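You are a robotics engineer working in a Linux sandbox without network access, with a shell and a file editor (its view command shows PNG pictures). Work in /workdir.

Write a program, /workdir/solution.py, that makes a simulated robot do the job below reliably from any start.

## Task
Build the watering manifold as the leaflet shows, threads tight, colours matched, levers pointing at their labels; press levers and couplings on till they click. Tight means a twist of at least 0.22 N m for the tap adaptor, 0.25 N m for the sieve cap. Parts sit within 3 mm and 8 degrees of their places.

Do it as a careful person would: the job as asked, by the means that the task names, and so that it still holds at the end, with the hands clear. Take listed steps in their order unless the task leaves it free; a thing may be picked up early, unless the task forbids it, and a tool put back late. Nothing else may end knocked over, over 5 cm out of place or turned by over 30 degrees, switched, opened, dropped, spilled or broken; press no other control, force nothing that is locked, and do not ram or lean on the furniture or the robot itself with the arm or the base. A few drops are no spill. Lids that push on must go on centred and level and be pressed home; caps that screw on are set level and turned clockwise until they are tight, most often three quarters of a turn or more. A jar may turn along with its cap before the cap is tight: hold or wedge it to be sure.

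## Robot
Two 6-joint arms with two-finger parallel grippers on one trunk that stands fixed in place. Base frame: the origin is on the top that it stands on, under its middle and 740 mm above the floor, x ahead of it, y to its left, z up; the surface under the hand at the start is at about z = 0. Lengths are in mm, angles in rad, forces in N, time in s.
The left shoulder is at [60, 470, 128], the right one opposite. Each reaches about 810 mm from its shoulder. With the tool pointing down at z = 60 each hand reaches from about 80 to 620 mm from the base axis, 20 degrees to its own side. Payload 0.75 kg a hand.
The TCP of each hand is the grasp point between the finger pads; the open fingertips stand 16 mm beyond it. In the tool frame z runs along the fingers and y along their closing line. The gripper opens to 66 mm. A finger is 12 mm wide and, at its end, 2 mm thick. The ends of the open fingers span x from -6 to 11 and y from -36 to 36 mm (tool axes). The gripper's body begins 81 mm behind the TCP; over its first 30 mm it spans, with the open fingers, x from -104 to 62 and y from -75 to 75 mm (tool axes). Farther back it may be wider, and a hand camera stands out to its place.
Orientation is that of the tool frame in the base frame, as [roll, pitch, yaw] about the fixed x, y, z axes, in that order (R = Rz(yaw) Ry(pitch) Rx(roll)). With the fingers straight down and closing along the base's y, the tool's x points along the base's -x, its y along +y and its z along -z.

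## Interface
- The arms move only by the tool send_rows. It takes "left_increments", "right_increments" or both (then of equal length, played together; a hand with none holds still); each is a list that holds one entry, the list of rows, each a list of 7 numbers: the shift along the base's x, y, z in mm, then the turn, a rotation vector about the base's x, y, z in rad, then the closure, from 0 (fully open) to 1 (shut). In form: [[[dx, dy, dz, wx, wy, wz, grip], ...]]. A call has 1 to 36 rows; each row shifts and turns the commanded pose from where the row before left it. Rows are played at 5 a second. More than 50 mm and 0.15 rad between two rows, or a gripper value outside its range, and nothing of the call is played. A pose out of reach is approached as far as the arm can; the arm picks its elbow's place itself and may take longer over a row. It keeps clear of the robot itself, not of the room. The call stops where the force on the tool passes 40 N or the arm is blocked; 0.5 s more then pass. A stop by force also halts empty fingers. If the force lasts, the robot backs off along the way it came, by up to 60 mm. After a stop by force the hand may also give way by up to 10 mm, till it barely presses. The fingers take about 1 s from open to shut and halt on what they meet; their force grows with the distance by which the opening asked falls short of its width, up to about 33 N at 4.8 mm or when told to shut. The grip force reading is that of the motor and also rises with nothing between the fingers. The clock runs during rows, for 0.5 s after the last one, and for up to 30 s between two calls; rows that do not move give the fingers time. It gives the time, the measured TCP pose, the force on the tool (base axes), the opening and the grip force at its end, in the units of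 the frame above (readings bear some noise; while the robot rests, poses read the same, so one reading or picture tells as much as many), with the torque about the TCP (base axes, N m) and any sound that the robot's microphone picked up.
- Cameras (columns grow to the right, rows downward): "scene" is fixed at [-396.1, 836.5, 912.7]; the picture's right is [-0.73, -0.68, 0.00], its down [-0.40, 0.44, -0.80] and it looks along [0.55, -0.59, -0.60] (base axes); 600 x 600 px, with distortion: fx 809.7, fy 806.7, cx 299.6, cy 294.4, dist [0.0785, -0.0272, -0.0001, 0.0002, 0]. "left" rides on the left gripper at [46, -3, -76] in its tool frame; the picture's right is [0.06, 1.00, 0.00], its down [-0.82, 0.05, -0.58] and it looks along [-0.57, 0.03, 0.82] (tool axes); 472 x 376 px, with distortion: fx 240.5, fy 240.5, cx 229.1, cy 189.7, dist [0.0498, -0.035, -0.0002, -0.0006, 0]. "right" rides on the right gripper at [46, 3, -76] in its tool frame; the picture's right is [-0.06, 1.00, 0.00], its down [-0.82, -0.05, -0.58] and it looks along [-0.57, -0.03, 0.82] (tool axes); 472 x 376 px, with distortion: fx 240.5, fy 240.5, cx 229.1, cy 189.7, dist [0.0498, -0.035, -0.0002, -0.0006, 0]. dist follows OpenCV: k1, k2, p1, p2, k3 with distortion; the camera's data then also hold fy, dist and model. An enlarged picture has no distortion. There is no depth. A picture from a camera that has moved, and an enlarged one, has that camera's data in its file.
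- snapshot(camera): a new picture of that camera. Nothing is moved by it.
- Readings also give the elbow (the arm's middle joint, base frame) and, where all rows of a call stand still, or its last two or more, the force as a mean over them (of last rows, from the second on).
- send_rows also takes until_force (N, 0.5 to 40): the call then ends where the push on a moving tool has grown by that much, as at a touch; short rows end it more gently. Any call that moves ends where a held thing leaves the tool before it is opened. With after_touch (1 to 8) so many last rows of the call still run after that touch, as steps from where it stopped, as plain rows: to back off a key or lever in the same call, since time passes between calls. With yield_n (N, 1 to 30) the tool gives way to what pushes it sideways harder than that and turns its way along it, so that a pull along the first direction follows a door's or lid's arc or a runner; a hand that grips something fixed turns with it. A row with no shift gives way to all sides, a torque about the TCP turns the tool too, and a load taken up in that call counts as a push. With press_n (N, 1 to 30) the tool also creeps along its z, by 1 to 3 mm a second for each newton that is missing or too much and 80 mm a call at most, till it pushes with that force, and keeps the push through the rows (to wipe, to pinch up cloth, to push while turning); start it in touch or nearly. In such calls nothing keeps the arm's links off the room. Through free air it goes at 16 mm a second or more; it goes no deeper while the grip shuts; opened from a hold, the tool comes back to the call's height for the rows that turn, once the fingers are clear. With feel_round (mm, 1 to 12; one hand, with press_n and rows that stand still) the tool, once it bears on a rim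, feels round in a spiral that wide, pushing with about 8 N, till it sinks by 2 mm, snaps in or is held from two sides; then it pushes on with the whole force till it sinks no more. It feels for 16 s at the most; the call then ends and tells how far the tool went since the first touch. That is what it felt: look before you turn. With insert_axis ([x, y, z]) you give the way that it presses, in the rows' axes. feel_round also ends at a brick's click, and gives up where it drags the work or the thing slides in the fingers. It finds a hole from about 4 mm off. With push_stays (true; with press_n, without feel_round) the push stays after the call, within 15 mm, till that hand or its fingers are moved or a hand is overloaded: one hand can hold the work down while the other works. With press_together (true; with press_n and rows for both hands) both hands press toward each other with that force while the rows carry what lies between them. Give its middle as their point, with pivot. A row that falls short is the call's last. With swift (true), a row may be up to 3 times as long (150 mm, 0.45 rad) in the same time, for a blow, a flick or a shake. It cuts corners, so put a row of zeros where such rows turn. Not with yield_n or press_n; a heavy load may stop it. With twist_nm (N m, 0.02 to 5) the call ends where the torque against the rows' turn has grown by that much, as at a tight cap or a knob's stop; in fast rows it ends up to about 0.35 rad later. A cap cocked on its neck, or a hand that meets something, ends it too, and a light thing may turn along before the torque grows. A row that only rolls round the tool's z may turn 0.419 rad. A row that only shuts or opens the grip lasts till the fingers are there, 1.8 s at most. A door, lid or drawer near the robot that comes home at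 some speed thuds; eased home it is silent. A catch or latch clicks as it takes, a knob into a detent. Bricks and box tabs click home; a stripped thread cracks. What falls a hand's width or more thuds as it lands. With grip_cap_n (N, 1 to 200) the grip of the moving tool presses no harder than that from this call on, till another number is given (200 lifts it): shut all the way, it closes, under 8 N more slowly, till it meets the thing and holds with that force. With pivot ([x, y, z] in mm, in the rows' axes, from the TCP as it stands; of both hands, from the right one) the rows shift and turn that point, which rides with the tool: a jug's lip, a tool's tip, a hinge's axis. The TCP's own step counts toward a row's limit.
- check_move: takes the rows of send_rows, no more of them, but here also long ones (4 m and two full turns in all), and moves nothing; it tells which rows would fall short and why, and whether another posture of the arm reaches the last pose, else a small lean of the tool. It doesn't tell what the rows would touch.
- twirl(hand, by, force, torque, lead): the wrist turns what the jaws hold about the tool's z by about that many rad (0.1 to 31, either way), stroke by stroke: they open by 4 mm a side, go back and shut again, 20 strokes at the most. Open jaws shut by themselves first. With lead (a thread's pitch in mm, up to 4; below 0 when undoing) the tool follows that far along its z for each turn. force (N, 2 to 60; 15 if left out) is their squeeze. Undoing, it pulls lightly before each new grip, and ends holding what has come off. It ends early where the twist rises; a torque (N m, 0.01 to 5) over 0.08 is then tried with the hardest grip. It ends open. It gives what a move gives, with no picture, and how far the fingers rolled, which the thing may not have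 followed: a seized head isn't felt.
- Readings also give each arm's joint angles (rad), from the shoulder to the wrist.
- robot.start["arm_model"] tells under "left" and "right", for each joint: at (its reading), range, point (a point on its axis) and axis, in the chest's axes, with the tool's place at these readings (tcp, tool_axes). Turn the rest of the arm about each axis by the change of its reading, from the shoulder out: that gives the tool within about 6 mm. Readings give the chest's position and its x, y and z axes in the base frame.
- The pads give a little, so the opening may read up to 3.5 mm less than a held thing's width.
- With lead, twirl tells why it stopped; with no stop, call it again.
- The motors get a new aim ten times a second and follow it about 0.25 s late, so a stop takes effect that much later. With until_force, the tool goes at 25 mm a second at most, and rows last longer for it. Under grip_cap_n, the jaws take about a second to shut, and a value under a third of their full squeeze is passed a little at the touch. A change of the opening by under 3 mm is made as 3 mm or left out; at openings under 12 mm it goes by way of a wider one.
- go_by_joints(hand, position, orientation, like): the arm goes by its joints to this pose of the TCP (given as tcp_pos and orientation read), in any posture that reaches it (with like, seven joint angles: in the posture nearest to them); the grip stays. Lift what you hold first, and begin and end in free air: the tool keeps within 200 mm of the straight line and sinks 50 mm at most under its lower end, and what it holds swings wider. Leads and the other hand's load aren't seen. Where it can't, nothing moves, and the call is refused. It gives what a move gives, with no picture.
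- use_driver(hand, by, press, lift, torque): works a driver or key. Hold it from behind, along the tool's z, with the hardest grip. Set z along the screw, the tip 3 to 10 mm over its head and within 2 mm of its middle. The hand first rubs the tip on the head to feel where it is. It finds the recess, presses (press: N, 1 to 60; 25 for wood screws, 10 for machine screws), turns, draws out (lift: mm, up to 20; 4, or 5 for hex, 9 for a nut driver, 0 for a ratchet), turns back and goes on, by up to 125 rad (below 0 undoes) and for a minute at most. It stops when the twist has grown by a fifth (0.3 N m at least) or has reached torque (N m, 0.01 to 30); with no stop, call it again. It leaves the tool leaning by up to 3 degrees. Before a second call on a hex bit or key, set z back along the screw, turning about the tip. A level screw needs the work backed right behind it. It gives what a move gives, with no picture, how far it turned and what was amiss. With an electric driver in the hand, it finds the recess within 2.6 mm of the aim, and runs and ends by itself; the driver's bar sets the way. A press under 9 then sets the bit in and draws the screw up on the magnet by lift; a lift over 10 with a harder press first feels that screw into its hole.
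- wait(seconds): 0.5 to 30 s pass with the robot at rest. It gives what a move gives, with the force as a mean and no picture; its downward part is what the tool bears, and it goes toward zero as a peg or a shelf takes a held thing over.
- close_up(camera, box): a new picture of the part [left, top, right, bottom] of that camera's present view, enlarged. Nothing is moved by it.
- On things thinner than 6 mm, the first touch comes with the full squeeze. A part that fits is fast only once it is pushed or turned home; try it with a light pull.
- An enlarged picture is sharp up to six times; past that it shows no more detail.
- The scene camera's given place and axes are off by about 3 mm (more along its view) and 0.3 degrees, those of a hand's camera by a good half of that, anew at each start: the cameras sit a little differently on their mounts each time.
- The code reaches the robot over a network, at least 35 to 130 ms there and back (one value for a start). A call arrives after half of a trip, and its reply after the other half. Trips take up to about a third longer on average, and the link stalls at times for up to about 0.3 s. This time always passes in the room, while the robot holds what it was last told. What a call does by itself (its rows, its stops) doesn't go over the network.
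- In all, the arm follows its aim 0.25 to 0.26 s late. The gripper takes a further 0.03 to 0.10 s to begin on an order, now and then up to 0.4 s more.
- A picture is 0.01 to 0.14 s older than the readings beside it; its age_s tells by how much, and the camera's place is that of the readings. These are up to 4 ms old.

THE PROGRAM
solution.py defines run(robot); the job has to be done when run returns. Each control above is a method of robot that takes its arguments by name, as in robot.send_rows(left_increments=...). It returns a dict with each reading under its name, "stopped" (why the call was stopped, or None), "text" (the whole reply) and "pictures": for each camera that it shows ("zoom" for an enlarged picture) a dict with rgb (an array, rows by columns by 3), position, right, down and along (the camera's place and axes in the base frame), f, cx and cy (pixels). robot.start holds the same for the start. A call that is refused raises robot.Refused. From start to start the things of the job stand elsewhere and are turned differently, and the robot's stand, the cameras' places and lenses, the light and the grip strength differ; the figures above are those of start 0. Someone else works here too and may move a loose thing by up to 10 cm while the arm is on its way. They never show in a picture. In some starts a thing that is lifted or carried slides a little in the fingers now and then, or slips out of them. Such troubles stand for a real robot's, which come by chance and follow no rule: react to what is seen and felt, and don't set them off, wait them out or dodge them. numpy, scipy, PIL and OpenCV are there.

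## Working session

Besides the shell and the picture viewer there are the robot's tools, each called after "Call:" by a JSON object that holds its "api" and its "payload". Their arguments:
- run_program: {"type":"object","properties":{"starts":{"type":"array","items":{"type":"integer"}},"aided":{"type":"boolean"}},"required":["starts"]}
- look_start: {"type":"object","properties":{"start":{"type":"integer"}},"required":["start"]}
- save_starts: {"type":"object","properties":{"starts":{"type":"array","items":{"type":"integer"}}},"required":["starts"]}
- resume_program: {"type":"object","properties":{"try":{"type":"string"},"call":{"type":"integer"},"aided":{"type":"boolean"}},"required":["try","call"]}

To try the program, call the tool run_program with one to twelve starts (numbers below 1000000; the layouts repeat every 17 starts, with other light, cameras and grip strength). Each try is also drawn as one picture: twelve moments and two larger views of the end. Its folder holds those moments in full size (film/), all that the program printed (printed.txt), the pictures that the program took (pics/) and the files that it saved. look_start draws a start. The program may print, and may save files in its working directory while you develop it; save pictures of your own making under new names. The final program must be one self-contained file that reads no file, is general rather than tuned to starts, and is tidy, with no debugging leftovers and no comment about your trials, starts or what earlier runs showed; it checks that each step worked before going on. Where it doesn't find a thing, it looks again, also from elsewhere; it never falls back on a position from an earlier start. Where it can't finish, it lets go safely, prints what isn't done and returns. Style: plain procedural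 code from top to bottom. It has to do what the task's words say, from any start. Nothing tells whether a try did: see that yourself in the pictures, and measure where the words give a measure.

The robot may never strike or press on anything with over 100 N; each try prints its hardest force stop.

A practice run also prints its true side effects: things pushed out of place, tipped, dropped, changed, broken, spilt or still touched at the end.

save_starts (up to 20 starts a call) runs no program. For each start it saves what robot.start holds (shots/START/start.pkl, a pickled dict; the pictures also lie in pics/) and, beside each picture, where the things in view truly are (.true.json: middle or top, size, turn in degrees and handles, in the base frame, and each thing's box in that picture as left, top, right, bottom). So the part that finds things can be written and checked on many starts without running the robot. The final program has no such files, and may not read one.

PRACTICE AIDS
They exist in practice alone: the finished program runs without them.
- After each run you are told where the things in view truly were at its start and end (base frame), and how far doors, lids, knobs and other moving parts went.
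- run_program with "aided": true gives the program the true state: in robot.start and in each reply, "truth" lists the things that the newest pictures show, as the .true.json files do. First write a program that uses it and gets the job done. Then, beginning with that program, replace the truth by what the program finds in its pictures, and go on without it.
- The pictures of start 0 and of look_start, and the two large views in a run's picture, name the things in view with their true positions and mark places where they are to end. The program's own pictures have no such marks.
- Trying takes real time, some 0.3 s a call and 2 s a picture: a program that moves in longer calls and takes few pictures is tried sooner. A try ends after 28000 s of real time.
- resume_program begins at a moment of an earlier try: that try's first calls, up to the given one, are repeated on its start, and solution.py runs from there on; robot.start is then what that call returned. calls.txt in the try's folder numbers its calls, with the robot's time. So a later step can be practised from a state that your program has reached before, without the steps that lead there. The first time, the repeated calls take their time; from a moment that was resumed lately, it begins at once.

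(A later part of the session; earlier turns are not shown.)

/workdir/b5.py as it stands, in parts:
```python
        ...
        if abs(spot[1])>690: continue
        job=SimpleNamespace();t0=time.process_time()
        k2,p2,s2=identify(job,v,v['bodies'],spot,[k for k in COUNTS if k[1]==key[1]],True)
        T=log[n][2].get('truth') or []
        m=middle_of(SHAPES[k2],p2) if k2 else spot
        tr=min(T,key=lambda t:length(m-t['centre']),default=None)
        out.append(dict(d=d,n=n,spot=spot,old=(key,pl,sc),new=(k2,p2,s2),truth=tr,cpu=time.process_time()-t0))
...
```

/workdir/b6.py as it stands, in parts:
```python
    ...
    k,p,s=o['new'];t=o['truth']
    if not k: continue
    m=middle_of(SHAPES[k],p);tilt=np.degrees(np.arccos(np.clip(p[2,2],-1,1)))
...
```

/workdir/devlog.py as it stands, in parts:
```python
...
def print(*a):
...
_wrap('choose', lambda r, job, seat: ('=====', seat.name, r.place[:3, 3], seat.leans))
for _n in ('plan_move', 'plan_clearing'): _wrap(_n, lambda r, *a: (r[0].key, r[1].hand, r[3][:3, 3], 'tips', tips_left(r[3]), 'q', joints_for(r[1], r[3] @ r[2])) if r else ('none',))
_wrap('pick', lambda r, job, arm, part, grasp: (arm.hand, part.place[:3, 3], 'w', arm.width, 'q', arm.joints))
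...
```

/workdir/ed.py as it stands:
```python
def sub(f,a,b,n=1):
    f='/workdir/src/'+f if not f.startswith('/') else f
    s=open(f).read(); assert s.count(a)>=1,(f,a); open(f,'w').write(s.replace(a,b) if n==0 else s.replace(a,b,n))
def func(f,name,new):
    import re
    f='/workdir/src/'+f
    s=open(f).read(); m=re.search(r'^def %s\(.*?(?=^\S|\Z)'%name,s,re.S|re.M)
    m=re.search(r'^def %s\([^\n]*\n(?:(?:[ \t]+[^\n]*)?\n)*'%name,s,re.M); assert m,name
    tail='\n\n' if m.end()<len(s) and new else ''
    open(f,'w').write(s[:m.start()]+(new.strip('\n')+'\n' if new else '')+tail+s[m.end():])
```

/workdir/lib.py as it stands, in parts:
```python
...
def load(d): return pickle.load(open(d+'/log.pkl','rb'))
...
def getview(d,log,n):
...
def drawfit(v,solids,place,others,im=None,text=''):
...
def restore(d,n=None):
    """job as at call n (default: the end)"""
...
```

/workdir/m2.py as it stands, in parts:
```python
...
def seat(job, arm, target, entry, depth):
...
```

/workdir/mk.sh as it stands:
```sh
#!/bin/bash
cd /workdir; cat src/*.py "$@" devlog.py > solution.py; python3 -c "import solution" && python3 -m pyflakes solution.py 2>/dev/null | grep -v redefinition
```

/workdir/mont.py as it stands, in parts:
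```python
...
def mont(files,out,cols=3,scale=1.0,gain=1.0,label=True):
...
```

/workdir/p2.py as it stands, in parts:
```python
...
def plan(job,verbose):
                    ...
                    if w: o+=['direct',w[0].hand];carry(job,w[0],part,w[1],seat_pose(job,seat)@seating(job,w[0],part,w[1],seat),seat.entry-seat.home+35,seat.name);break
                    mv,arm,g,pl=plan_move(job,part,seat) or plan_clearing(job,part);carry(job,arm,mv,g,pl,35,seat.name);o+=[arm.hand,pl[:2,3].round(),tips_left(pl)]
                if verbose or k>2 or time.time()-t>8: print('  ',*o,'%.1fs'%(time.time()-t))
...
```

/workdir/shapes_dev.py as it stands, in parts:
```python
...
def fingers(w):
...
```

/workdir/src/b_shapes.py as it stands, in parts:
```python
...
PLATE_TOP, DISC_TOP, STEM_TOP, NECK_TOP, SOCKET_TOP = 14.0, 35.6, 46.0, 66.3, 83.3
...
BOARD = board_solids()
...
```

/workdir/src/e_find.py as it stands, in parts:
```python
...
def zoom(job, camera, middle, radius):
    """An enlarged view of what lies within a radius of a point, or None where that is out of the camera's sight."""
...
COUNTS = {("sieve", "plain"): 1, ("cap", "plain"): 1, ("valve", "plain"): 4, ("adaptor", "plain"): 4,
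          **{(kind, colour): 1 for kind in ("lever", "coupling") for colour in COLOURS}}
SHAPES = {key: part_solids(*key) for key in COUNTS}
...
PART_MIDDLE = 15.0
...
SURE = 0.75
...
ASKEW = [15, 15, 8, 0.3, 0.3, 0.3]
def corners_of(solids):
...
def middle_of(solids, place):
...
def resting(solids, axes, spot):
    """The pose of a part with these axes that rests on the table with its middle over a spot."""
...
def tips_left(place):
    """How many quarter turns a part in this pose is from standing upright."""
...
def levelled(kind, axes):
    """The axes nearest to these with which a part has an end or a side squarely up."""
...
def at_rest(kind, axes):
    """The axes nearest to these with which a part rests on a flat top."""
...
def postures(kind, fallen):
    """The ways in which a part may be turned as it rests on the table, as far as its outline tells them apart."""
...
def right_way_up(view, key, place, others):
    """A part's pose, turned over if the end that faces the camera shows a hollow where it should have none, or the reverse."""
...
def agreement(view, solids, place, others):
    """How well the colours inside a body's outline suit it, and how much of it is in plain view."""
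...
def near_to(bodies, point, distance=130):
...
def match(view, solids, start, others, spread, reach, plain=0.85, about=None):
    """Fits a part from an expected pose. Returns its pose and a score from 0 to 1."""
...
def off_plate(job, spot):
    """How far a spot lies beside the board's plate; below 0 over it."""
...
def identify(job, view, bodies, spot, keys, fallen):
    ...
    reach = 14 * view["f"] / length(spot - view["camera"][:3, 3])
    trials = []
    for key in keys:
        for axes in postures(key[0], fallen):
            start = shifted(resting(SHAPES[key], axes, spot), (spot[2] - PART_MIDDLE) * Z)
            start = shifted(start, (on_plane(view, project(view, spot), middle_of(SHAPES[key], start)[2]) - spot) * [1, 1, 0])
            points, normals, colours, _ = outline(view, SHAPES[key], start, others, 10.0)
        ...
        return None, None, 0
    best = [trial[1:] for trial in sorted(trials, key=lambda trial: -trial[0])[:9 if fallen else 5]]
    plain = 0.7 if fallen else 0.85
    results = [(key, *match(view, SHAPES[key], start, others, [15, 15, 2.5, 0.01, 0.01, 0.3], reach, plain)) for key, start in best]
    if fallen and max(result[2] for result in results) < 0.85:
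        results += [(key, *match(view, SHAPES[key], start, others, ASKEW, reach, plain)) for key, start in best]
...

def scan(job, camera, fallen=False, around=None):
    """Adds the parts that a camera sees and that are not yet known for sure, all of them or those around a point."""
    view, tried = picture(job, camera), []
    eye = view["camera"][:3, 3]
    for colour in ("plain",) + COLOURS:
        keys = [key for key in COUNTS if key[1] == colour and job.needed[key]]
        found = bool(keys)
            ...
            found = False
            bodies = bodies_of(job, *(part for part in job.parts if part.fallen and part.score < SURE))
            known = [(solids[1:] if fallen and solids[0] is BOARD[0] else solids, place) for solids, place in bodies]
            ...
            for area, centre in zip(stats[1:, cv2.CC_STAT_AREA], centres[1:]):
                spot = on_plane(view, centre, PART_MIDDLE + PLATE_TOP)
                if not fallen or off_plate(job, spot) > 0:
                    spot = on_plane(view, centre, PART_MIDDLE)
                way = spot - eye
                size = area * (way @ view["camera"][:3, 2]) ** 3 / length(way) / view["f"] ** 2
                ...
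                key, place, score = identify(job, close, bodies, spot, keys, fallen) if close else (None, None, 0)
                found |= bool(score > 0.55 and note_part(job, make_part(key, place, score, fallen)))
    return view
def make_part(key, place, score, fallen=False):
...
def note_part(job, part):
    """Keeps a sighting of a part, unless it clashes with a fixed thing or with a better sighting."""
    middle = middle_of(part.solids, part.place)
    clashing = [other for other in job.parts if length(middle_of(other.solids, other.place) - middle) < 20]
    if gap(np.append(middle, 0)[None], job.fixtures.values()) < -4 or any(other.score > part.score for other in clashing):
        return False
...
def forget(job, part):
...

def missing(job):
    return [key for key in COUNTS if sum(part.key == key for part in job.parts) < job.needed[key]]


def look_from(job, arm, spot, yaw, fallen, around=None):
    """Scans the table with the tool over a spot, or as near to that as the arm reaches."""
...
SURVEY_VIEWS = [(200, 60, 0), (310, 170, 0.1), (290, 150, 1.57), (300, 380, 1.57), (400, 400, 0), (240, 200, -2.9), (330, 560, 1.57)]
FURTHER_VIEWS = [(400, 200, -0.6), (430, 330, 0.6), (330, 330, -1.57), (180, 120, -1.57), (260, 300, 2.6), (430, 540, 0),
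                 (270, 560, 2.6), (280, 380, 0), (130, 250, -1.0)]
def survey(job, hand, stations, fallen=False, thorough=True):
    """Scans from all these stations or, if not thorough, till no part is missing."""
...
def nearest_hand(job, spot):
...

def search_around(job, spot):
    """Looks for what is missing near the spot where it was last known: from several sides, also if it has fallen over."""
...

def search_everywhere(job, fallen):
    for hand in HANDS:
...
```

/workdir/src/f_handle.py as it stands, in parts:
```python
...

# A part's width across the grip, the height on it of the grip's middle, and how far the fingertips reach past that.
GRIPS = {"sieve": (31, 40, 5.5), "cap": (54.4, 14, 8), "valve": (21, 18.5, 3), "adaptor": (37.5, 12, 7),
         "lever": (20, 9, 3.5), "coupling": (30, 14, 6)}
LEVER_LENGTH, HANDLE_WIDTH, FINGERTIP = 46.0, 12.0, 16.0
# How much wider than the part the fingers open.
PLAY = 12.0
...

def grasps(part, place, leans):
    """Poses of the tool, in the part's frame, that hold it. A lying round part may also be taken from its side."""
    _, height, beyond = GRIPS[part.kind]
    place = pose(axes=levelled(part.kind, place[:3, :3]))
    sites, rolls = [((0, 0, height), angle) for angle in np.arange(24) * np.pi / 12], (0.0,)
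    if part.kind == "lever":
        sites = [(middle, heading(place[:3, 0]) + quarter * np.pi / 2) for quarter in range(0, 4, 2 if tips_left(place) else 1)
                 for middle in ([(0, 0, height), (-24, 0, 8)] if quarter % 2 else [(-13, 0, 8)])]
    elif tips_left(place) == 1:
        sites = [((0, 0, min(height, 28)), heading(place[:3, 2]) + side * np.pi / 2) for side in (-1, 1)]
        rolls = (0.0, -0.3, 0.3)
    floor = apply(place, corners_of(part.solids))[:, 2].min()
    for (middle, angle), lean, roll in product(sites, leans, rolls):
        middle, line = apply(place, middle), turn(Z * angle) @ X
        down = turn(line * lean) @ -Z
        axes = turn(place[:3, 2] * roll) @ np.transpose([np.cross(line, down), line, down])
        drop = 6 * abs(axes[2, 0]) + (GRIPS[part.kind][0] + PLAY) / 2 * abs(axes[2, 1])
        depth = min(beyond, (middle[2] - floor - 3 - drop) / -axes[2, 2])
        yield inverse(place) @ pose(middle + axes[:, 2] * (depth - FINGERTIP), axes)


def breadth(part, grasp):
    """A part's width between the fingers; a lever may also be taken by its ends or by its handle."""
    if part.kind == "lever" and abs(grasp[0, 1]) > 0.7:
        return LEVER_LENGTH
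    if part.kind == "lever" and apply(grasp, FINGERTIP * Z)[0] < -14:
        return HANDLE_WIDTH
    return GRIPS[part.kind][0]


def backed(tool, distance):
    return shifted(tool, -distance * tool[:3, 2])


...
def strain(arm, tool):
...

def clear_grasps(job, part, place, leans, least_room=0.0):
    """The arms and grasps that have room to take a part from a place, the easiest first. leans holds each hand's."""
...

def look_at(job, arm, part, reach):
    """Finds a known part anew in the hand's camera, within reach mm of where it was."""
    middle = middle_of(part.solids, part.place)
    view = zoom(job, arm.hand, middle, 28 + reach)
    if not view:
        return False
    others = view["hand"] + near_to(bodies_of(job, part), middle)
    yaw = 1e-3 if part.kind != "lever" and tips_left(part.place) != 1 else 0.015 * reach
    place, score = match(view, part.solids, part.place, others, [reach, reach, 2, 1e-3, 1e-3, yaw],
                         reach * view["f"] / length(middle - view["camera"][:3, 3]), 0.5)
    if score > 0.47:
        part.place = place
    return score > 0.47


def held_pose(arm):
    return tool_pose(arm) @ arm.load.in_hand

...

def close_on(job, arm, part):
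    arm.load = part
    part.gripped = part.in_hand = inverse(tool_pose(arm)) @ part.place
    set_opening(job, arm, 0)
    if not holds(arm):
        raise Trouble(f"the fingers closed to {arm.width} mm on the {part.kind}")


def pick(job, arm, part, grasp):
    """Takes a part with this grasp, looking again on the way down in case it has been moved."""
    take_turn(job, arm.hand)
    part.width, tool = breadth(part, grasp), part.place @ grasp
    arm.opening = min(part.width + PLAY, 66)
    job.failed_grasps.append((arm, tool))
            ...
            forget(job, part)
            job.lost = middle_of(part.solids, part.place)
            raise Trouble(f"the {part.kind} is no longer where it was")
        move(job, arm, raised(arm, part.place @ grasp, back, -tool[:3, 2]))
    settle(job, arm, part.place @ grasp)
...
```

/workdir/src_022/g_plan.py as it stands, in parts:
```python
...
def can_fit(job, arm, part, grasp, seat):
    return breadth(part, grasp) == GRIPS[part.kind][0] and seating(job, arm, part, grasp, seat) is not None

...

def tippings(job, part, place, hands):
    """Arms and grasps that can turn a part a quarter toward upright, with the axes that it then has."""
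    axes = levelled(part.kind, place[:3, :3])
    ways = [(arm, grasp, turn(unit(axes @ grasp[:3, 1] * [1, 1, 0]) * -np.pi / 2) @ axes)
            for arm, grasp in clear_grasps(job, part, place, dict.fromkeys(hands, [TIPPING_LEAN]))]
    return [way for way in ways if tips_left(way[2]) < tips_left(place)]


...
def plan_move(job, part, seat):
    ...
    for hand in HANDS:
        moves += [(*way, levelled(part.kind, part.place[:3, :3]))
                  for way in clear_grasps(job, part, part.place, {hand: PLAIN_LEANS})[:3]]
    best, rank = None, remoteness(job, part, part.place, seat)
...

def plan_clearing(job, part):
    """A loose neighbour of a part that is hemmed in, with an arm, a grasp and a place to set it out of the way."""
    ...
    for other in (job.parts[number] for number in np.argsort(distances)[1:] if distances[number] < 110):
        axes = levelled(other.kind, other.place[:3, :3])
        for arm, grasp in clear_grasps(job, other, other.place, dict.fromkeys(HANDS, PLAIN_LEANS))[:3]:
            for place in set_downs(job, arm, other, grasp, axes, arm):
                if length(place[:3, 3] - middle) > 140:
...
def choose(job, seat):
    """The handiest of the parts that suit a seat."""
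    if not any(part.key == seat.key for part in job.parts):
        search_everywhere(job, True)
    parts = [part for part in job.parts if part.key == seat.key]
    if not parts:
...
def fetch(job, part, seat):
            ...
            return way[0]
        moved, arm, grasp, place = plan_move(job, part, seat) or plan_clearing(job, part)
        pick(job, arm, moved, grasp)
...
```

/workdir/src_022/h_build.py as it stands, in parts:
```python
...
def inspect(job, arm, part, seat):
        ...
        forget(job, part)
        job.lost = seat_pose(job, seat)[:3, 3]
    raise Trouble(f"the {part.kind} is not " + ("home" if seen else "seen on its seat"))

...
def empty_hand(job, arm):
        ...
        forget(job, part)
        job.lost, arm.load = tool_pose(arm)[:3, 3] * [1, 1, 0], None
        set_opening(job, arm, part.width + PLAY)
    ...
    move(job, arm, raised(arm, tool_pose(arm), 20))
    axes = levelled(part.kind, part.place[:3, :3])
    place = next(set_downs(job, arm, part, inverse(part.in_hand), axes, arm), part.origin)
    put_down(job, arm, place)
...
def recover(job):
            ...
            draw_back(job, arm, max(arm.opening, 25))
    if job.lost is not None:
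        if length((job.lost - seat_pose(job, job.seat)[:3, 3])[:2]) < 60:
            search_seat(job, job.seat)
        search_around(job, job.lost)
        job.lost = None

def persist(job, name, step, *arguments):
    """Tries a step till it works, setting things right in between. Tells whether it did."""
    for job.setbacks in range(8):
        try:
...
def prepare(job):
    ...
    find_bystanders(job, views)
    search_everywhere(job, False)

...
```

```bash
cd /workdir; export OMP_NUM_THREADS=1; cat > e_tmp.py <<'E'
from ed import *
sub('e_find.py','''def scan(job, camera''','''def is_gone(job, view, part):
    """Whether a view plainly shows that a part isn't where it was."""
    if length(part.place[:3, 3] - view["camera"][:3, 3]) > 450:
        return False
    suits, visible = agreement(view, part.solids, part.place, view["hand"] + bodies_of(job, part))
    return visible > 0.8 and suits < 0.15


def scan(job, camera''')
sub('e_find.py','''    eye = view["camera"][:3, 3]
    for colour in ("plain",)''','''    eye = view["camera"][:3, 3]
    job.parts = [part for part in job.parts if not is_gone(job, view, part)]
    for colour in ("plain",)''')
sub('e_find.py','''- middle) < 20]
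    if gap(np.append(middle, 0)[None], job.fixtures.values()) < -4 or any(other.score > part.score for other in clashing):''','''- middle) < 17]
    if gap(np.append(middle, 0)[None], job.fixtures.values()) < -4 or any(other.score > min(part.score, SURE) for other in clashing):''')
sub('e_find.py','''unless it clashes with a fixed thing or with a better sighting."""''','''unless it clashes with a fixed thing or with a sure or better sighting."""''')
func('e_find.py','search_around','''def search_around(job, key, spot):
    """Looks for a part near the spot where it was last known, from several sides till it is seen for sure."""
    arm = take_turn(job, nearest_hand(job, spot))
    for swerve, back in ((0, 70), (1.6, 70), (-1.6, 70), (0.8, 150), (-0.8, 150), (0, -20)):
        if sum(part.key == key and (part.score > SURE or not part.fallen) for part in job.parts) < job.needed[key]:
            yaw = heading(spot - arm.shoulder) + swerve
            look_from(job, arm, spot - turn(Z * yaw) @ (back * X), yaw, True, spot)
''')

# ---- handling
sub('f_handle.py','''# A part's width across the grip, the height on it of the grip's middle, and how far the fingertips reach past that.''','''# A part's width across the grip that fits it, the height of that grip's middle, and how far the fingertips reach past that.''')
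sub('f_handle.py','''LEVER_LENGTH, HANDLE_WIDTH, FINGERTIP = 46.0, 12.0, 16.0
''','''FINGERTIP = 16.0
''')
func('f_handle.py','grasps','''def grasps(part, place, leans):
    """Poses of the tool, in the part's frame, that hold it squarely. A lying round part may also be taken from its side."""
    _, height, beyond = GRIPS[part.kind]
    level = pose(axes=levelled(part.kind, place[:3, :3]))
    sites, rolls = [((0, 0, height), turn(Z * angle) @ X) for angle in np.arange(24) * np.pi / 12], (0.0,)
    if part.kind == "lever":
        sites = [(middle, sign * level[:3, axis]) for axis in range(3) for sign in (1, -1) if abs(level[2, axis]) < 0.5
                 for middle in ([(0, 0, height), (-24, 0, 8)] if axis else [(-13, 0, 8)])]
    elif tips_left(place) == 1:
        sites, rolls = [((0, 0, min(height, 28)), sign * np.cross(Z, level[:3, 2])) for sign in (1, -1)], (0.0, -0.3, 0.3)
    floor = apply(place, corners_of(part.solids))[:, 2].min()
    for (middle, line), lean, roll in product(sites, leans, rolls):
        down = turn(line * lean) @ -Z
        axes = turn(Z * roll) @ level[:3, :3].T @ np.transpose([np.cross(line, down), line, down])
        up = place[2, :3] @ axes
        drop = 6 * abs(up[0]) + (breadth(part, pose(middle - FINGERTIP * axes[:, 2], axes)) + PLAY) / 2 * abs(up[1])
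        depth = min(beyond, (apply(place, middle)[2] - floor - 3 - drop) / max(-up[2], 0.1))
        if depth > -1:
            yield pose(middle + axes[:, 2] * (depth - FINGERTIP), axes)


def rough_grasps(part):
    """Poses of the tool, in the part's frame, that take it anyhow, each with how far it is from a square grip."""
    sites = [middle_of(part.solids, pose())] + [body["middle"] for body in part.solids if body["radius"] > 10]
    lengthwise = X if part.kind == "lever" else Z
    for site, angle, lean, roll in product(sites, np.arange(24) * np.pi / 12, (0, -0.3, 0.3, -0.6, 0.6), (0, -0.3, 0.3)):
        axes = part.place[:3, :3].T @ turn(Z * angle) @ turn(X * roll) @ turn(Y * lean) @ DOWN
        grasp = pose(site + axes[:, 2] * (2 - FINGERTIP), axes)
        slant = np.arcsin(min(abs(axes[:, 1] @ lengthwise), 1))
        if min(slant, np.pi / 2 - slant) < 0.45 and breadth(part, grasp) < 60:
            span = between_pads(part, grasp)
            yield shifted(grasp, axes[:, 1] * (span.min() + span.max()) / 2), min(slant, np.pi / 2 - slant) + length(site - sites[0]) / 60
''')
func('f_handle.py','breadth','''def between_pads(part, grasp):
    """Where along the closing line the corners lie of those of a part's solids that come between the fingers."""
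    bodies = [apply(inverse(grasp), body["points"]) for body in part.solids]
    return np.concatenate([body[:, 1] for body in bodies if body[:, 0].min() < 4 and body[:, 0].max() > -4
                           and body[:, 2].min() < FINGERTIP + 1] or [[0.0]])


def breadth(part, grasp):
    return float(np.ptp(between_pads(part, grasp)))
''')
func('f_handle.py','clear_grasps','''def has_failed(job, arm, tool):
    return any(taker is arm and alike(tool, failed) for taker, failed in job.failed_grasps)


def clear_grasps(job, part, place, leans, least_room=0.0):
    """The arms and grasps that have room to take a part from a place, the easiest first. leans holds each hand's."""
    bodies, options = bodies_of(job, part), []
    for hand in leans:
        arm = job.arms[hand]
        for grasp in grasps(part, place, leans[hand]):
            tool = place @ grasp
            room = room_at(arm, tool, breadth(part, grasp), bodies)
            if room > least_room and not has_failed(job, arm, tool):
                variety = 4 * job.setbacks * job.dice.random()
                options.append((strain(arm, tool) - room - 3 * min(room, 5) + variety, arm, grasp))
    return [option[1:] for option in sorted(options, key=lambda option: option[0])]
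''')
func('f_handle.py','look_at','''def look_at(job, arm, part, reach):
    """Finds a known part anew in the hand's camera, within reach mm of where it was."""
    middle = middle_of(part.solids, part.place)
    view = zoom(job, arm.hand, middle, 28 + reach)
    if not view:
        return False
    others = view["hand"] + near_to(bodies_of(job, part), middle)
    yaw = 1e-3 if part.kind != "lever" and tips_left(part.place) != 1 else 0.015 * reach
    pixels = reach * view["f"] / length(middle - view["camera"][:3, 3])
    place, score = match(view, part.solids, part.place, others, [reach, reach, 2, 1e-3, 1e-3, yaw], pixels, 0.5)
    if part.fallen and score < SURE:
        askew = match(view, part.solids, part.place, others, np.multiply(ASKEW, reach / 22), pixels, 0.5)
        place, score = askew if askew[1] > score + 0.08 else (place, score)
    if score > 0.47:
        part.place = right_way_up(view, part.key, place, others) if part.fallen else place
    return score > 0.47
''')
func('f_handle.py','close_on','''def close_on(job, arm, part):
    """Shuts the fingers on a part. One that lay askew may turn as they shut, and so prove wider or narrower."""
    arm.load = part
    part.gripped = part.in_hand = inverse(tool_pose(arm)) @ part.place
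    set_opening(job, arm, 0)
    if not holds(arm) and part.fallen and arm.width > 7:
        part.width = arm.width + 1.5
    if not holds(arm):
        raise Trouble(f"the fingers closed to {arm.width} mm on the {part.kind}")
''')
sub('f_handle.py','''    part.width, tool = breadth(part, grasp), part.place @ grasp
''','''    part.width, tool, bodies = breadth(part, grasp), part.place @ grasp, bodies_of(job, part)
    least_room = min(room_at(arm, tool, part.width, bodies), 1) - 2.5
''')
sub('f_handle.py','''            job.lost = middle_of(part.solids, part.place)
            raise Trouble(f"the {part.kind} is no longer where it was")
''','''            job.lost = part.key, middle_of(part.solids, part.place)
            raise Trouble(f"the {part.kind} is no longer where it was")
        if room_at(arm, part.place @ grasp, part.width, bodies) < least_room:
            raise Trouble(f"the {part.kind} lies otherwise than it seemed to")
''')
sub('g_plan.py','''    return breadth(part, grasp) == GRIPS[part.kind][0] and seating''','''    return abs(breadth(part, grasp) - GRIPS[part.kind][0]) < 1 and seating''')
func('g_plan.py','tippings','''def tippings(job, part, place, hands):
    """Arms and grasps that can turn a part a quarter toward upright, with the axes that it then has."""
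    axes = levelled(part.kind, place[:3, :3])
    ways = [(arm, grasp, at_rest(part.kind, turn(unit(axes @ grasp[:3, 1] * [1, 1, 0]) * -np.pi / 2) @ axes))
            for arm, grasp in clear_grasps(job, part, place, dict.fromkeys(hands, [TIPPING_LEAN]))]
    return [way for way in ways if tips_left(way[2]) < tips_left(place) and (part.kind != "lever" or abs(way[2][2, 0]) < 0.5)]
''')
sub('g_plan.py','''        moves += [(*way, levelled(part.kind, part.place[:3, :3]))
                  for way in clear_grasps(job, part, part.place, {hand: PLAIN_LEANS})[:3]]''','''        moves += [(*way, at_rest(part.kind, part.place)) for way in clear_grasps(job, part, part.place, {hand: PLAIN_LEANS})[:3]]''')
sub('g_plan.py','''def plan_clearing(''','''def plan_rescue(job, part):
    """An arm and a rough grasp that get a part out of a tight spot, with a place to set it in the open; or None."""
    arm, options = job.arms[nearest_hand(job, part.place[:3, 3])], []
    bodies = bodies_of(job)
    for grasp, roughness in rough_grasps(part):
        tool = part.place @ grasp
        room = room_at(arm, tool, breadth(part, grasp), bodies)
        if room > -0.5 * job.setbacks and not has_failed(job, arm, tool):
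            options.append((strain(arm, tool) + 40 * roughness - 6 * min(room, 4), grasp))
    for _, grasp in sorted(options, key=lambda option: option[0])[:8]:
        for place in set_downs(job, arm, part, grasp, at_rest(part.kind, part.place), arm):
            part.fallen = True
            return part, arm, grasp, place
    return None


def plan_clearing(''')
sub('g_plan.py','''        axes = levelled(other.kind, other.place[:3, :3])
        for arm, grasp in clear_grasps(job, other, other.place, dict.fromkeys(HANDS, PLAIN_LEANS))[:3]:
            for place in set_downs(job, arm, other, grasp, axes, arm):''','''        for arm, grasp in clear_grasps(job, other, other.place, dict.fromkeys(HANDS, PLAIN_LEANS))[:3]:
            for place in set_downs(job, arm, other, grasp, at_rest(other.kind, other.place), arm):''')
sub('g_plan.py','plan_move(job, part, seat) or plan_clearing(job, part)','plan_move(job, part, seat) or plan_rescue(job, part) or plan_clearing(job, part)')
sub('h_build.py','''        job.lost = seat_pose(job, seat)[:3, 3]
''','''        job.lost = part.key, seat_pose(job, seat)[:3, 3]
''')
sub('h_build.py','''        job.lost, arm.load = tool_pose(arm)[:3, 3] * [1, 1, 0], None''','''        job.lost, arm.load = (part.key, tool_pose(arm)[:3, 3] * [1, 1, 0]), None''')
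sub('h_build.py','''    axes = levelled(part.kind, part.place[:3, :3])
    place = next(set_downs(job, arm, part, inverse(part.in_hand), axes, arm), part.origin)''','''    place = next(set_downs(job, arm, part, inverse(part.in_hand), at_rest(part.kind, part.place), arm), part.origin)''')
sub('h_build.py','''    if job.lost is not None:
        if length((job.lost - seat_pose(job, job.seat)[:3, 3])[:2]) < 60:
            search_seat(job, job.seat)
        search_around(job, job.lost)
''','''    if job.lost:
        key, spot = job.lost
        if key == job.seat.key and length((spot - seat_pose(job, job.seat)[:3, 3])[:2]) < 60:
            search_seat(job, job.seat)
        search_around(job, key, spot)
''')
s=open('devlog.py').read();s=s.replace("for _n in ('plan_move', 'plan_clearing')","for _n in ('plan_move', 'plan_rescue', 'plan_clearing')");open('devlog.py','w').write(s)
s=open('p2.py').read();s=s.replace("plan_move(job,part,seat) or plan_clearing","plan_move(job,part,seat) or plan_rescue(job,part) or plan_clearing");open('p2.py','w').write(s)
E
python3 e_tmp.py; ./mk.sh; time python3 p2.py 0 0
```

```text
0 [353. -82.   0.] [('cap', 'plain'), ('lever', 'orange')]
   sieve [377. 409.] {'l': [0.0, -0.25, 0.25]} direct left 0.4s
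   valve of the red outlet [ 208. -115.] {'l': [0.0, -0.25, 0.25], 'r': [0.0, -0.25, 0.25]} direct right 1.1s
   valve of the yellow outlet [193.  93.] {'l': [-0.25, 0.25], 'r': [0.0, -0.25, 0.25]} direct left 0.7s
   valve of the blue outlet [432.  36.] {'r': [0.0, -0.25, 0.25]} direct right 0.3s
   valve of the orange outlet [432. 262.] {'r': [0.0, -0.25, 0.25]} left [125.   0.] 0 direct right 1.1s
   adaptor of the red outlet [210. -54.] {'l': [0.0], 'r': [0.0]} direct right 0.5s
   adaptor of the yellow outlet [430. 190.] {'r': [0.0]} left [125.   0.] 0 direct right 0.8s
   adaptor of the blue outlet [196. 397.] {'r': [0.0]} left [125.   0.] 0 direct right 0.9s
   adaptor of the orange outlet [597. 255.] {'r': [0.0]} left [125.   0.] 0 direct right 0.7s
   lever of the red outlet [ 468. -351.] {'l': [0.0, -0.25, 0.25], 'r': [0.0, -0.25, 0.25]} direct right 0.1s
   lever of the yellow outlet [ 403. -301.] {'l': [0.0, -0.25, 0.25], 'r': [0.0, -0.25, 0.25]} direct right 0.1s
   lever of the blue outlet [ 431. -485.] {'r': [0.0, -0.25, 0.25]} direct right 0.2s
   coupling of the red outlet [ 449. -101.] {'l': [0.0, -0.25, 0.25], 'r': [-0.25, 0.25]} right [144.  24.] 1 right [125.   0.] 0 direct left 2.2s
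   coupling of the yellow outlet [ 292. -472.] {'l': [-0.25, 0.25], 'r': [0.0, -0.25, 0.25]} right [125.  -0.] 0 direct right 1.0s
   coupling of the blue outlet [ 460. -232.] {'r': [0.0, -0.25, 0.25]} right [ 400. -275.] 0 direct right 0.7s
   coupling of the orange outlet [ 469. -174.] {'r': [0.0, -0.25, 0.25]} right [ 422. -286.] 1 right [ 400. -275.] 0 direct right 0.9s
   picks 26 12s
real	0m13.003s
user	0m12.619s
sys	0m0.170s
```

```bash
cd /workdir; export OMP_NUM_THREADS=1; cat > e_tmp.py <<'E'
from ed import *
sub('f_handle.py','floor = apply(place, corners_of(part.solids))[:, 2].min()','floor = max(apply(place, corners_of(part.solids))[:, 2].min(), 0)')
sub('f_handle.py','''    part.width, tool, bodies = breadth(part, grasp), part.place @ grasp, bodies_of(job, part)
    least_room = min(room_at(arm, tool, part.width, bodies), 1) - 2.5
''','''    part.width, tool = breadth(part, grasp), part.place @ grasp
''')
sub('f_handle.py','''        if room_at(arm, part.place @ grasp, part.width, bodies) < least_room:
''','''        if not alike(tool, part.place @ grasp, 6) and room_at(arm, part.place @ grasp, part.width, bodies_of(job, part)) < -1:
''')
func('f_handle.py','alike','''def alike(first, second, distance=12):
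    return length((first - second)[:3, 3]) < distance and length(turn_of(inverse(first) @ second)) < 0.35
''')
E
python3 e_tmp.py; cat > b8.py <<'E'
from lib import *
import lib,time
O=sum((pickle.load(open(f,'rb')) for f in glob.glob('v/b5_*.pkl')),[])
for s,n,kind,xy in ((3,274,'cap',(274,110)),(3,1536,'lever',(240,-275)),(3,1741,'coupling',(270,-155)),(12,1480,'lever',(262,-58)),(10,881,'valve',(237,113)),(14,494,'valve',(410,161)),(15,2109,'adaptor',(405,-430)),(3,834,'adaptor',(274,-63)),(3,1610,'coupling',(249,57)),(14,976,'adaptor',(495,358)),(12,3083,'coupling',(-48,-209)),(14,3278,'coupling',(31,-95)),(1,1252,'valve',(-10,-87)),(12,2490,'lever',(400,322)),(7,2570,'lever',(149,-34))):
    d=f'runs/022_start{s}';job=restore(d,n)
    c=[o['new'] for o in O if o['d']==d and o['new'][0] and o['new'][0][0]==kind and length(middle_of(SHAPES[o['new'][0]],o['new'][1])[:2]-xy)<25 and abs(o['n']-n)<700]
    if not c: print(s,n,kind,'none');continue
    key,pl,sc=max(c,key=lambda x:x[2]);part=make_part(key,pl,sc,True);m=middle_of(part.solids,pl)
    job.parts=[p for p in job.parts if length(middle_of(p.solids,p.place)-m)>20 or p.kind!=kind]+[part]
    seat=next(x for x in list_seats(job) if x.key==key);seat.leans={'left':[0.],'right':[0.]}
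    t=time.time();a=plan_move(job,part,seat);t1=time.time()-t;o=[]
    for job.setbacks in (1,4):
        t=time.time();b=plan_rescue(job,part)
        if b: tool=pl@b[2];o+=[b[1].hand,'w%.0f'%breadth(part,b[2]),'room %.1f'%room_at(b[1],tool,breadth(part,b[2]),bodies_of(job)),'z',tool[:3,2].round(2),'y(part)',b[2][:3,1].round(2),'%.1fs'%(time.time()-t)];break
    print(s,n,kind,m.round(),pl[2,:3].round(2),round(sc,2),'move',bool(a),'%.1fs'%t1,'rescue',*o)
E
python3 b8.py
```

```text
3 274 cap [274. 112.  14.] [-0.  0. -1.] 0.94 move True 1.2s rescue left w54 room 5.2 z [ 0. -0. -1.] y(part) [ 0.87 -0.5  -0.  ] 1.0s
3 1536 lever [ 245. -277.   10.] [-0.08 -0.05  1.  ] 0.91 move False 0.1s rescue right w48 room 5.0 z [-0.26  0.15 -0.96] y(part) [ 0.98 -0.   -0.22] 0.6s
3 1741 coupling [ 270. -138.   31.] [-0.96 -0.05 -0.26] 0.41 move False 0.1s rescue right w30 room 0.5 z [ 0.3   0.   -0.96] y(part) [0.25 0.97 0.01] 1.1s
12 1480 lever [262. -57.  22.] [ 0.14  0.99 -0.  ] 0.92 move False 77.2s rescue right w16 room 3.2 z [ 0.26  0.15 -0.96] y(part) [ 0.03 -0.   -1.  ] 0.8s
10 881 valve [237. 111.   8.] [-0.98  0.    0.19] 0.94 move True 0.4s rescue left w26 room 4.3 z [ 0.08  0.29 -0.96] y(part) [-0.11  0.15  0.98] 0.7s
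14 494 valve [410. 162.   9.] [-0.98 -0.03  0.18] 0.77 move False 0.1s rescue left w27 room 4.2 z [-0.08 -0.29 -0.96] y(part) [ 0.13 -0.29 -0.95] 0.6s
15 2109 adaptor [ 397. -435.   22.] [-1.    0.05  0.  ] 0.88 move False 0.1s rescue right w48 room 4.8 z [-0.   -0.56 -0.83] y(part) [-0.02 -0.3   0.95] 0.8s
3 834 adaptor [274. -63.  37.] [-0.98 -0.01  0.18] 0.58 move False 0.2s rescue right w47 room 3.8 z [ 0. -0. -1.] y(part) [ 0.18 -0.03  0.98] 0.9s
3 1610 coupling [249.  57.  30.] [-1.  0.  0.] 0.66 move True 1.1s rescue left w52 room 5.5 z [ 0.  0. -1.] y(part) [-0.    0.15 -0.99] 0.8s
14 976 adaptor [499. 354.  20.] [-1.   -0.03  0.02] 0.86 move True 0.6s rescue left w45 room 5.4 z [ 0.3   0.   -0.96] y(part) [-0.02  0.08 -1.  ] 0.9s
12 3083 coupling [ -48. -209.   17.] [-1.  0. -0.] 0.85 move True 0.6s rescue right w51 room 5.7 z [ 0.  0. -1.] y(part) [ 0.   -0.04 -1.  ] 0.8s
14 3278 coupling [ 30. -95.  14.] [-0.97 -0.1  -0.22] 0.99 move True 0.7s rescue right w32 room 4.8 z [ 0.11  0.39 -0.91] y(part) [-0.22 -0.97  0.07] 0.7s
1 1252 valve none
12 2490 lever [398. 320.  22.] [-0.46  0.88 -0.1 ] 0.97 move True 0.4s rescue left w21 room 6.8 z [ 0.  0. -1.] y(part) [ 0.09 -0.06 -0.99] 0.7s
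7 2570 lever [148. -48.  23.] [-1.    0.   -0.01] 0.98 move True 0.8s rescue right w23 room 6.7 z [-0. -0. -1.] y(part) [-0.   -0.95  0.31] 1.4s
```

```bash
cd /workdir; export OMP_NUM_THREADS=1; cat > e_tmp.py <<'E'
from ed import *
sub('f_handle.py','if depth > -1:','if depth > -4:')
sub('e_find.py','''    trials = []
    for key in keys:
        for axes in postures(key[0], fallen):
            start = shifted(resting(SHAPES[key], axes, spot), (spot[2] - PART_MIDDLE) * Z)
''','''    floors, trials = [0] + [PLATE_TOP] * bool(fallen and off_plate(job, spot) < 30), []
    for key in keys:
        for axes, floor in product(postures(key[0], fallen), floors):
            start = shifted(resting(SHAPES[key], axes, spot), floor * Z)
''')
sub('e_find.py','[:9 if fallen else 5]]','[:7 * len(floors) + 2 if fallen else 5]]')
sub('e_find.py','''                spot = on_plane(view, centre, PART_MIDDLE + PLATE_TOP)
                if not fallen or off_plate(job, spot) > 0:
                    spot = on_plane(view, centre, PART_MIDDLE)
''','''                spot = on_plane(view, centre, PART_MIDDLE)
''')
sub('e_find.py','''    if fallen and max(result[2] for result in results) < 0.85:''','''    if fallen and max(result[2] for result in results) < 0.9:''')
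sub('h_build.py','for job.setbacks in range(8):','for job.setbacks in range(12):')
s=open('b5.py').read()
s=s.replace("job=SimpleNamespace();","job=SimpleNamespace(fixtures={'board':next(b for b in v['bodies'] if b[0][0] is BOARD[0])});spot=on_plane(v,project(v,spot),PART_MIDDLE);")
s=s.replace("T=log[n][2].get('truth') or []","T=[t for m in range(n,max(n-25,0),-1) if log[m][0]=='close_up' for t in log[m][2].get('truth') or []]")
s=s.replace("tr=min(T,key=lambda t:length(m-t['centre']),default=None)","tr=min(T,key=lambda t:int(length(m-t['centre'])/10),default=None)")
open('b5.py','w').write(s)
s=open('b6.py').read()
s=s.replace("    if not k: continue","    if not k or k[0]=='cap' and s>.7: continue\n    if 0: continue")
open('b6.py','w').write(s)
E
python3 e_tmp.py; ./mk.sh; (python3 b5.py 022 1 3 4 7 & python3 b5.py 022 10 12 14 15; wait) 2>&1 | tail; python3 b6.py bad 0
```

```text
752 cpu [1.043 1.394 2.817]
good 332 [ 16  44  68 204] bad 102 low 104
```

View /workdir/v/m1.png

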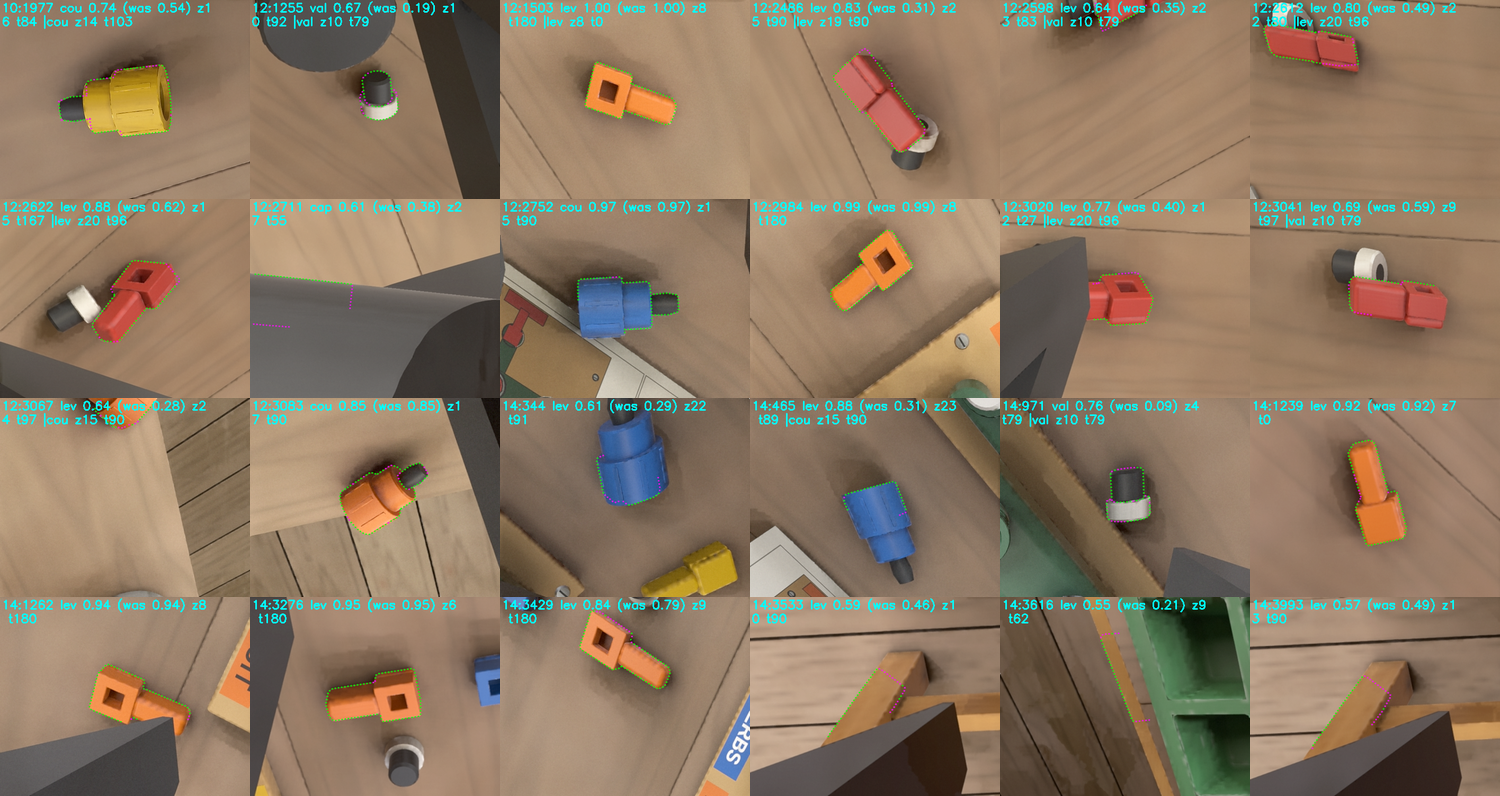

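```bash
cd /workdir; export OMP_NUM_THREADS=1; python3 - <<'E'
from lib import *
O=sum((pickle.load(open(f,'rb')) for f in glob.glob('v/b5_*.pkl')),[])
S={}
for o in O:
    k,p,s=o['new'];t=o['truth']
    if k and s>.55:
        m=middle_of(SHAPES[k],p)
        if not t or length((m-t['centre'])[:2])>25 or k[0] not in t['name']:
            S.setdefault((o['d'][14:],k[0],k[1][:3],*(m[:2]/25).round().astype(int)*25),[]).append((o['n'],round(s,2)))
for k,v in S.items(): print(*k,len(v),max(v,key=lambda x:x[1]))
E
```

```text
10 cap pla 400 425 1 (292, 0.86)
10 cap pla 375 525 1 (344, 0.77)
10 cap pla 375 250 2 (1284, 0.77)
10 cap pla 200 175 1 (2096, 0.84)
12 lever red 400 325 2 (3041, np.float64(0.69))
12 cap pla 0 150 1 (2711, 0.61)
12 coupling blu 475 -25 1 (2752, 0.97)
12 lever ora 300 -175 1 (2984, 0.99)
12 lever ora -50 -200 1 (3067, 0.64)
12 coupling ora -50 -200 1 (3083, 0.85)
14 lever blu 450 0 2 (465, 0.88)
14 lever ora 400 -175 1 (1239, 0.92)
14 lever ora 200 -50 1 (1262, 0.94)
14 lever ora 175 75 2 (3276, 0.95)
14 lever ora 200 -650 2 (3533, np.float64(0.59))
14 lever ora 350 -600 1 (3616, np.float64(0.55))
15 cap pla 375 -250 1 (1123, np.float64(0.58))
1 cap pla 400 200 1 (226, 0.91)
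1 cap pla 275 200 1 (244, 0.91)
1 cap pla 325 175 1 (1760, 0.9)
1 cap pla 175 450 2 (1802, 0.76)
1 lever ora 250 -300 1 (2704, 0.96)
1 lever ora 200 -125 2 (3899, np.float64(0.57))
1 coupling blu 200 -150 2 (3940, 0.74)
3 cap pla 275 100 9 (478, 0.94)
3 cap pla 275 125 2 (357, 0.87)
4 cap pla 150 425 1 (1234, 0.56)
4 cap pla 175 -450 1 (1314, 0.75)
4 lever ora 200 650 1 (1516, np.float64(0.59))
7 cap pla 375 375 1 (279, 0.65)
7 cap pla 400 475 1 (295, 0.62)
7 cap pla 400 300 6 (2493, 0.94)
7 lever yel 150 -100 11 (1498, 1.0)
7 adaptor pla 250 350 11 (2082, 0.93)
7 adaptor pla 50 -75 1 (1411, np.float64(0.58))
7 cap pla 150 -425 1 (1416, 0.55)
7 adaptor pla 50 -100 4 (2565, 0.91)
7 adaptor pla 25 -75 3 (1456, 0.67)
7 cap pla 150 450 1 (1480, 0.59)
7 adaptor pla 25 -100 2 (2481, np.float64(0.65))
7 lever yel 225 -100 3 (2432, 0.96)
7 coupling ora 175 -175 1 (2433, np.float64(0.97))
7 lever yel 150 -50 7 (2474, 0.98)
7 lever yel 125 -100 1 (3048, 0.96)
7 coupling ora 150 125 1 (3049, np.float64(0.94))
```

```bash
cd /workdir; export OMP_NUM_THREADS=1; cat > b9.py <<'E'
from lib import *
import sys
O=sum((pickle.load(open(f,'rb')) for f in glob.glob('v/b5_*.pkl')),[]);ims=[]
for a in sys.argv[1:]:
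    s,n=a.split(':');o=next(o for o in O if o['d'].endswith('start'+s) and o['n']==int(n))
    v=getview(o['d'],load(o['d']),o['n']);k,p,sc=o['new'];im=cv2.resize(drawfit(v,SHAPES[k],p,v['hand']+v['bodies']),(472,376))
    cv2.putText(im,'%s %s %.2f z%.0f'%(a,k[0],sc,middle_of(SHAPES[k],p)[2]),(3,22),0,.75,(0,255,255),2);ims.append(im)
mont(ims,'v/m1.png',4,.7,1.5)
E
python3 b9.py 12:2711 15:1123 1:1802 4:1234 4:1314 7:1416 7:1480 7:279 7:295 7:1411 7:1456 7:2481
```

```text
(no output)
```

View /workdir/v/m1.png

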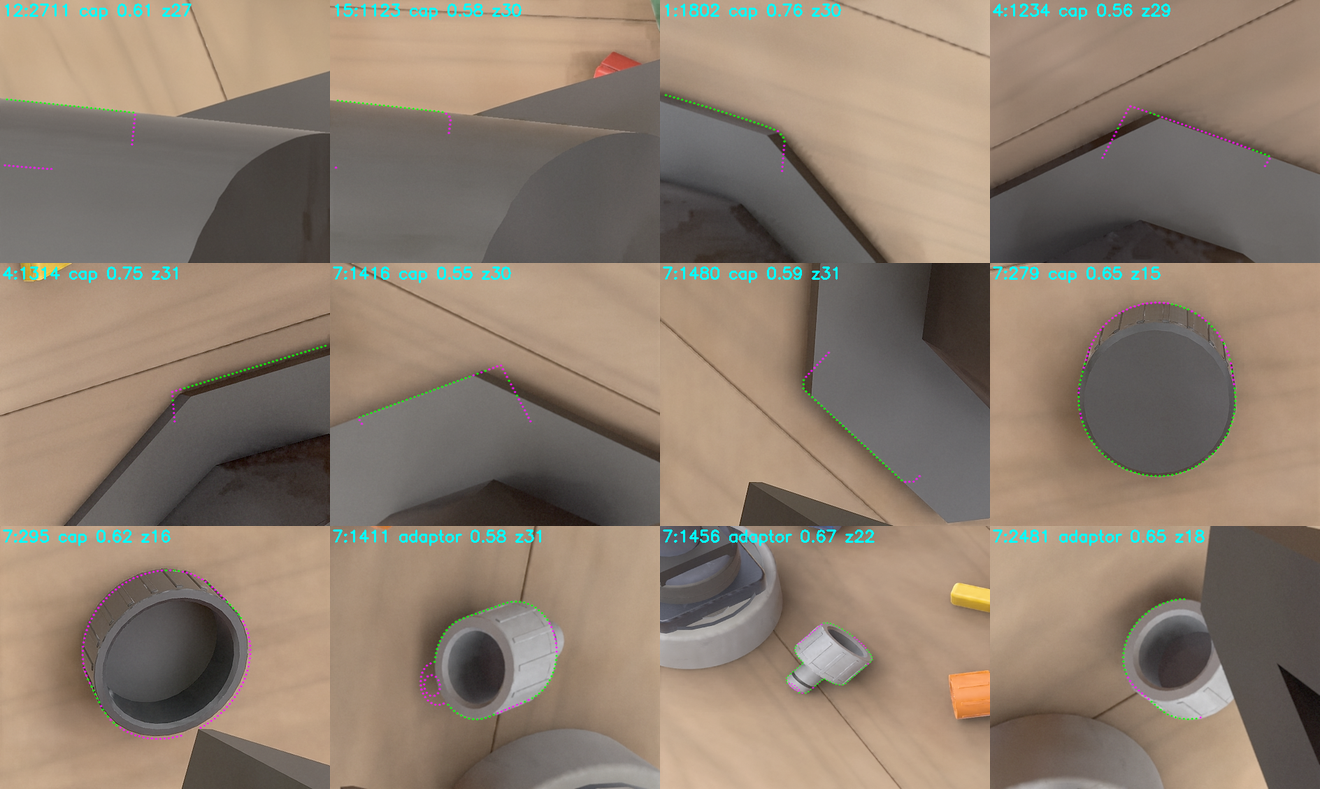

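```bash
cd /workdir; export OMP_NUM_THREADS=1; cat > e_tmp.py <<'E'
from ed import *
sub('e_find.py','plain = 0.7 if fallen else 0.85','plain = 0.7 if PLATE_TOP in floors else 0.85')
sub('e_find.py','''bodies_of(job, *(part for part in job.parts if part.fallen and part.score < SURE))''','''bodies_of(job, *(part for part in job.parts if doubtful(part)))''')
func('e_find.py','note_part','''def doubtful(part):
    return part.fallen and part.score < SURE


def note_part(job, part):
    """Keeps a sighting of a part, unless it clashes with a fixed thing or with a sure or better sighting."""
    middle = middle_of(part.solids, part.place)
    rivals = [other for other in job.parts if length(middle_of(other.solids, other.place) - middle) < 17
              and other.score < min(part.score, SURE)]
    cores = [(*apply(part.place, body["middle"]), 0) for body in part.solids if body["radius"] > 10]
    if gap(np.array(cores + [(*middle, 0)]), bodies_of(job, *rivals)) < -2:
        return False
    for other in rivals:
        forget(job, other)
    job.parts.append(part)
    return True
''')
func('e_find.py','missing','''def missing(job):
    """The kinds of which too few parts are known for sure."""
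    return [key for key in COUNTS if sum(part.key == key and not doubtful(part) for part in job.parts) < job.needed[key]]
''')
sub('e_find.py','''        if sum(part.key == key and (part.score > SURE or not part.fallen) for part in job.parts) < job.needed[key]:
''','''        if key in missing(job):
''')
func('e_find.py','survey','''def survey(job, hand, stations):
    return [view for x, y, yaw in stations for view in look_from(job, take_turn(job, hand), (x, SIDE[hand] * y), SIDE[hand] * yaw, False)]
''')
func('e_find.py','search_everywhere','''def search_everywhere(job, keys, fallen):
    """Looks all over the table, and at last with the scene camera, till none of these kinds of part is missing."""
    for hand, (x, y, yaw) in product(HANDS, FURTHER_VIEWS + SURVEY_VIEWS * fallen):
        if set(keys) & set(missing(job)):
            look_from(job, take_turn(job, hand), (x, SIDE[hand] * y), SIDE[hand] * yaw, fallen)
    if set(keys) & set(missing(job)):
        for arm in job.arms.values():
            park(job, arm)
        scan(job, "scene", fallen)
''')
sub('g_plan.py','''    if not any(part.key == seat.key for part in job.parts):
        search_everywhere(job, True)
''','''    if not any(part.key == seat.key and not (doubtful(part) and job.setbacks % 5 == 4) for part in job.parts):
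        search_everywhere(job, [seat.key], True)
''')
sub('h_build.py','search_everywhere(job, False)','search_everywhere(job, COUNTS, False)')
E
python3 e_tmp.py; sed -n '/^def choose/,/^def on_seat/p' src/g_plan.py; ./mk.sh; (python3 p2.py 0 0 1 2 3 4 5 6 7 8 & python3 p2.py 0 9 10 11 12 13 14 15 16; wait)
```

```text
def choose(job, seat):
    """The handiest of the parts that suit a seat."""
    if not any(part.key == seat.key and not (doubtful(part) and job.setbacks % 5 == 4) for part in job.parts):
        search_everywhere(job, [seat.key], True)
    parts = [part for part in job.parts if part.key == seat.key]
    if not parts:
        raise Trouble(f"no {seat.name} is to be seen")
    seat.leans = seat_leans(job, parts[0], seat)
    if not seat.leans:
        raise Trouble(f"the seat of the {seat.name} is out of reach")
    trusted = sorted(parts, key=lambda part: -part.score)[:job.needed[seat.key]]
    return min(trusted, key=lambda part: (not on_seat(job, part, seat), remoteness(job, part, part.place, seat),
                                          min(length(part.place[:3, 3] - job.arms[hand].shoulder) for hand in seat.leans)))


def on_seat(job, part, seat):
0 [353. -82.   0.] [('cap', 'plain'), ('lever', 'orange')]
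   picks 26 10s
1 [356. -88.   0.] [('cap', 'plain'), ('lever', 'orange')]
   picks 23 8s
2 [ 299. -160.    0.] [('cap', 'plain'), ('lever', 'orange')]
   picks 29 13s
3 [ 311. -133.    0.] [('cap', 'plain'), ('lever', 'blue')]
   picks 25 13s
4 [ 308. -136.    0.] [('cap', 'plain'), ('lever', 'orange')]
   picks 29 15s
5 [359.   8.   0.] [('sieve', 'plain'), ('cap', 'plain')]
   picks 25 12s
6 [353.  62.   0.] [('cap', 'plain'), ('coupling', 'red')]
   picks 22 9s
7 [314.  59.   0.] [('cap', 'plain'), ('lever', 'orange')]
   FAIL valve of the red outlet [145. 362.] {'l': [0.0, -0.25, 0.25]} left [400. 325.] 0 no way is clear to take the valve 3.2s
   picks 26 17s
8 [353.   8.   0.] [('cap', 'plain'), ('coupling', 'red')]
   picks 22 10sTraceback (most recent call last):
  File "/workdir/p2.py", line 1, in <module>
    from lib import *
  File "/workdir/lib.py", line 5, in <module>
    if os.path.exists('v/m1.png'): os.remove('v/m1.png')
                                   ~~~~~~~~~^^^^^^^^^^^^
FileNotFoundError: [Errno 2] No such file or directory: 'v/m1.png'
```

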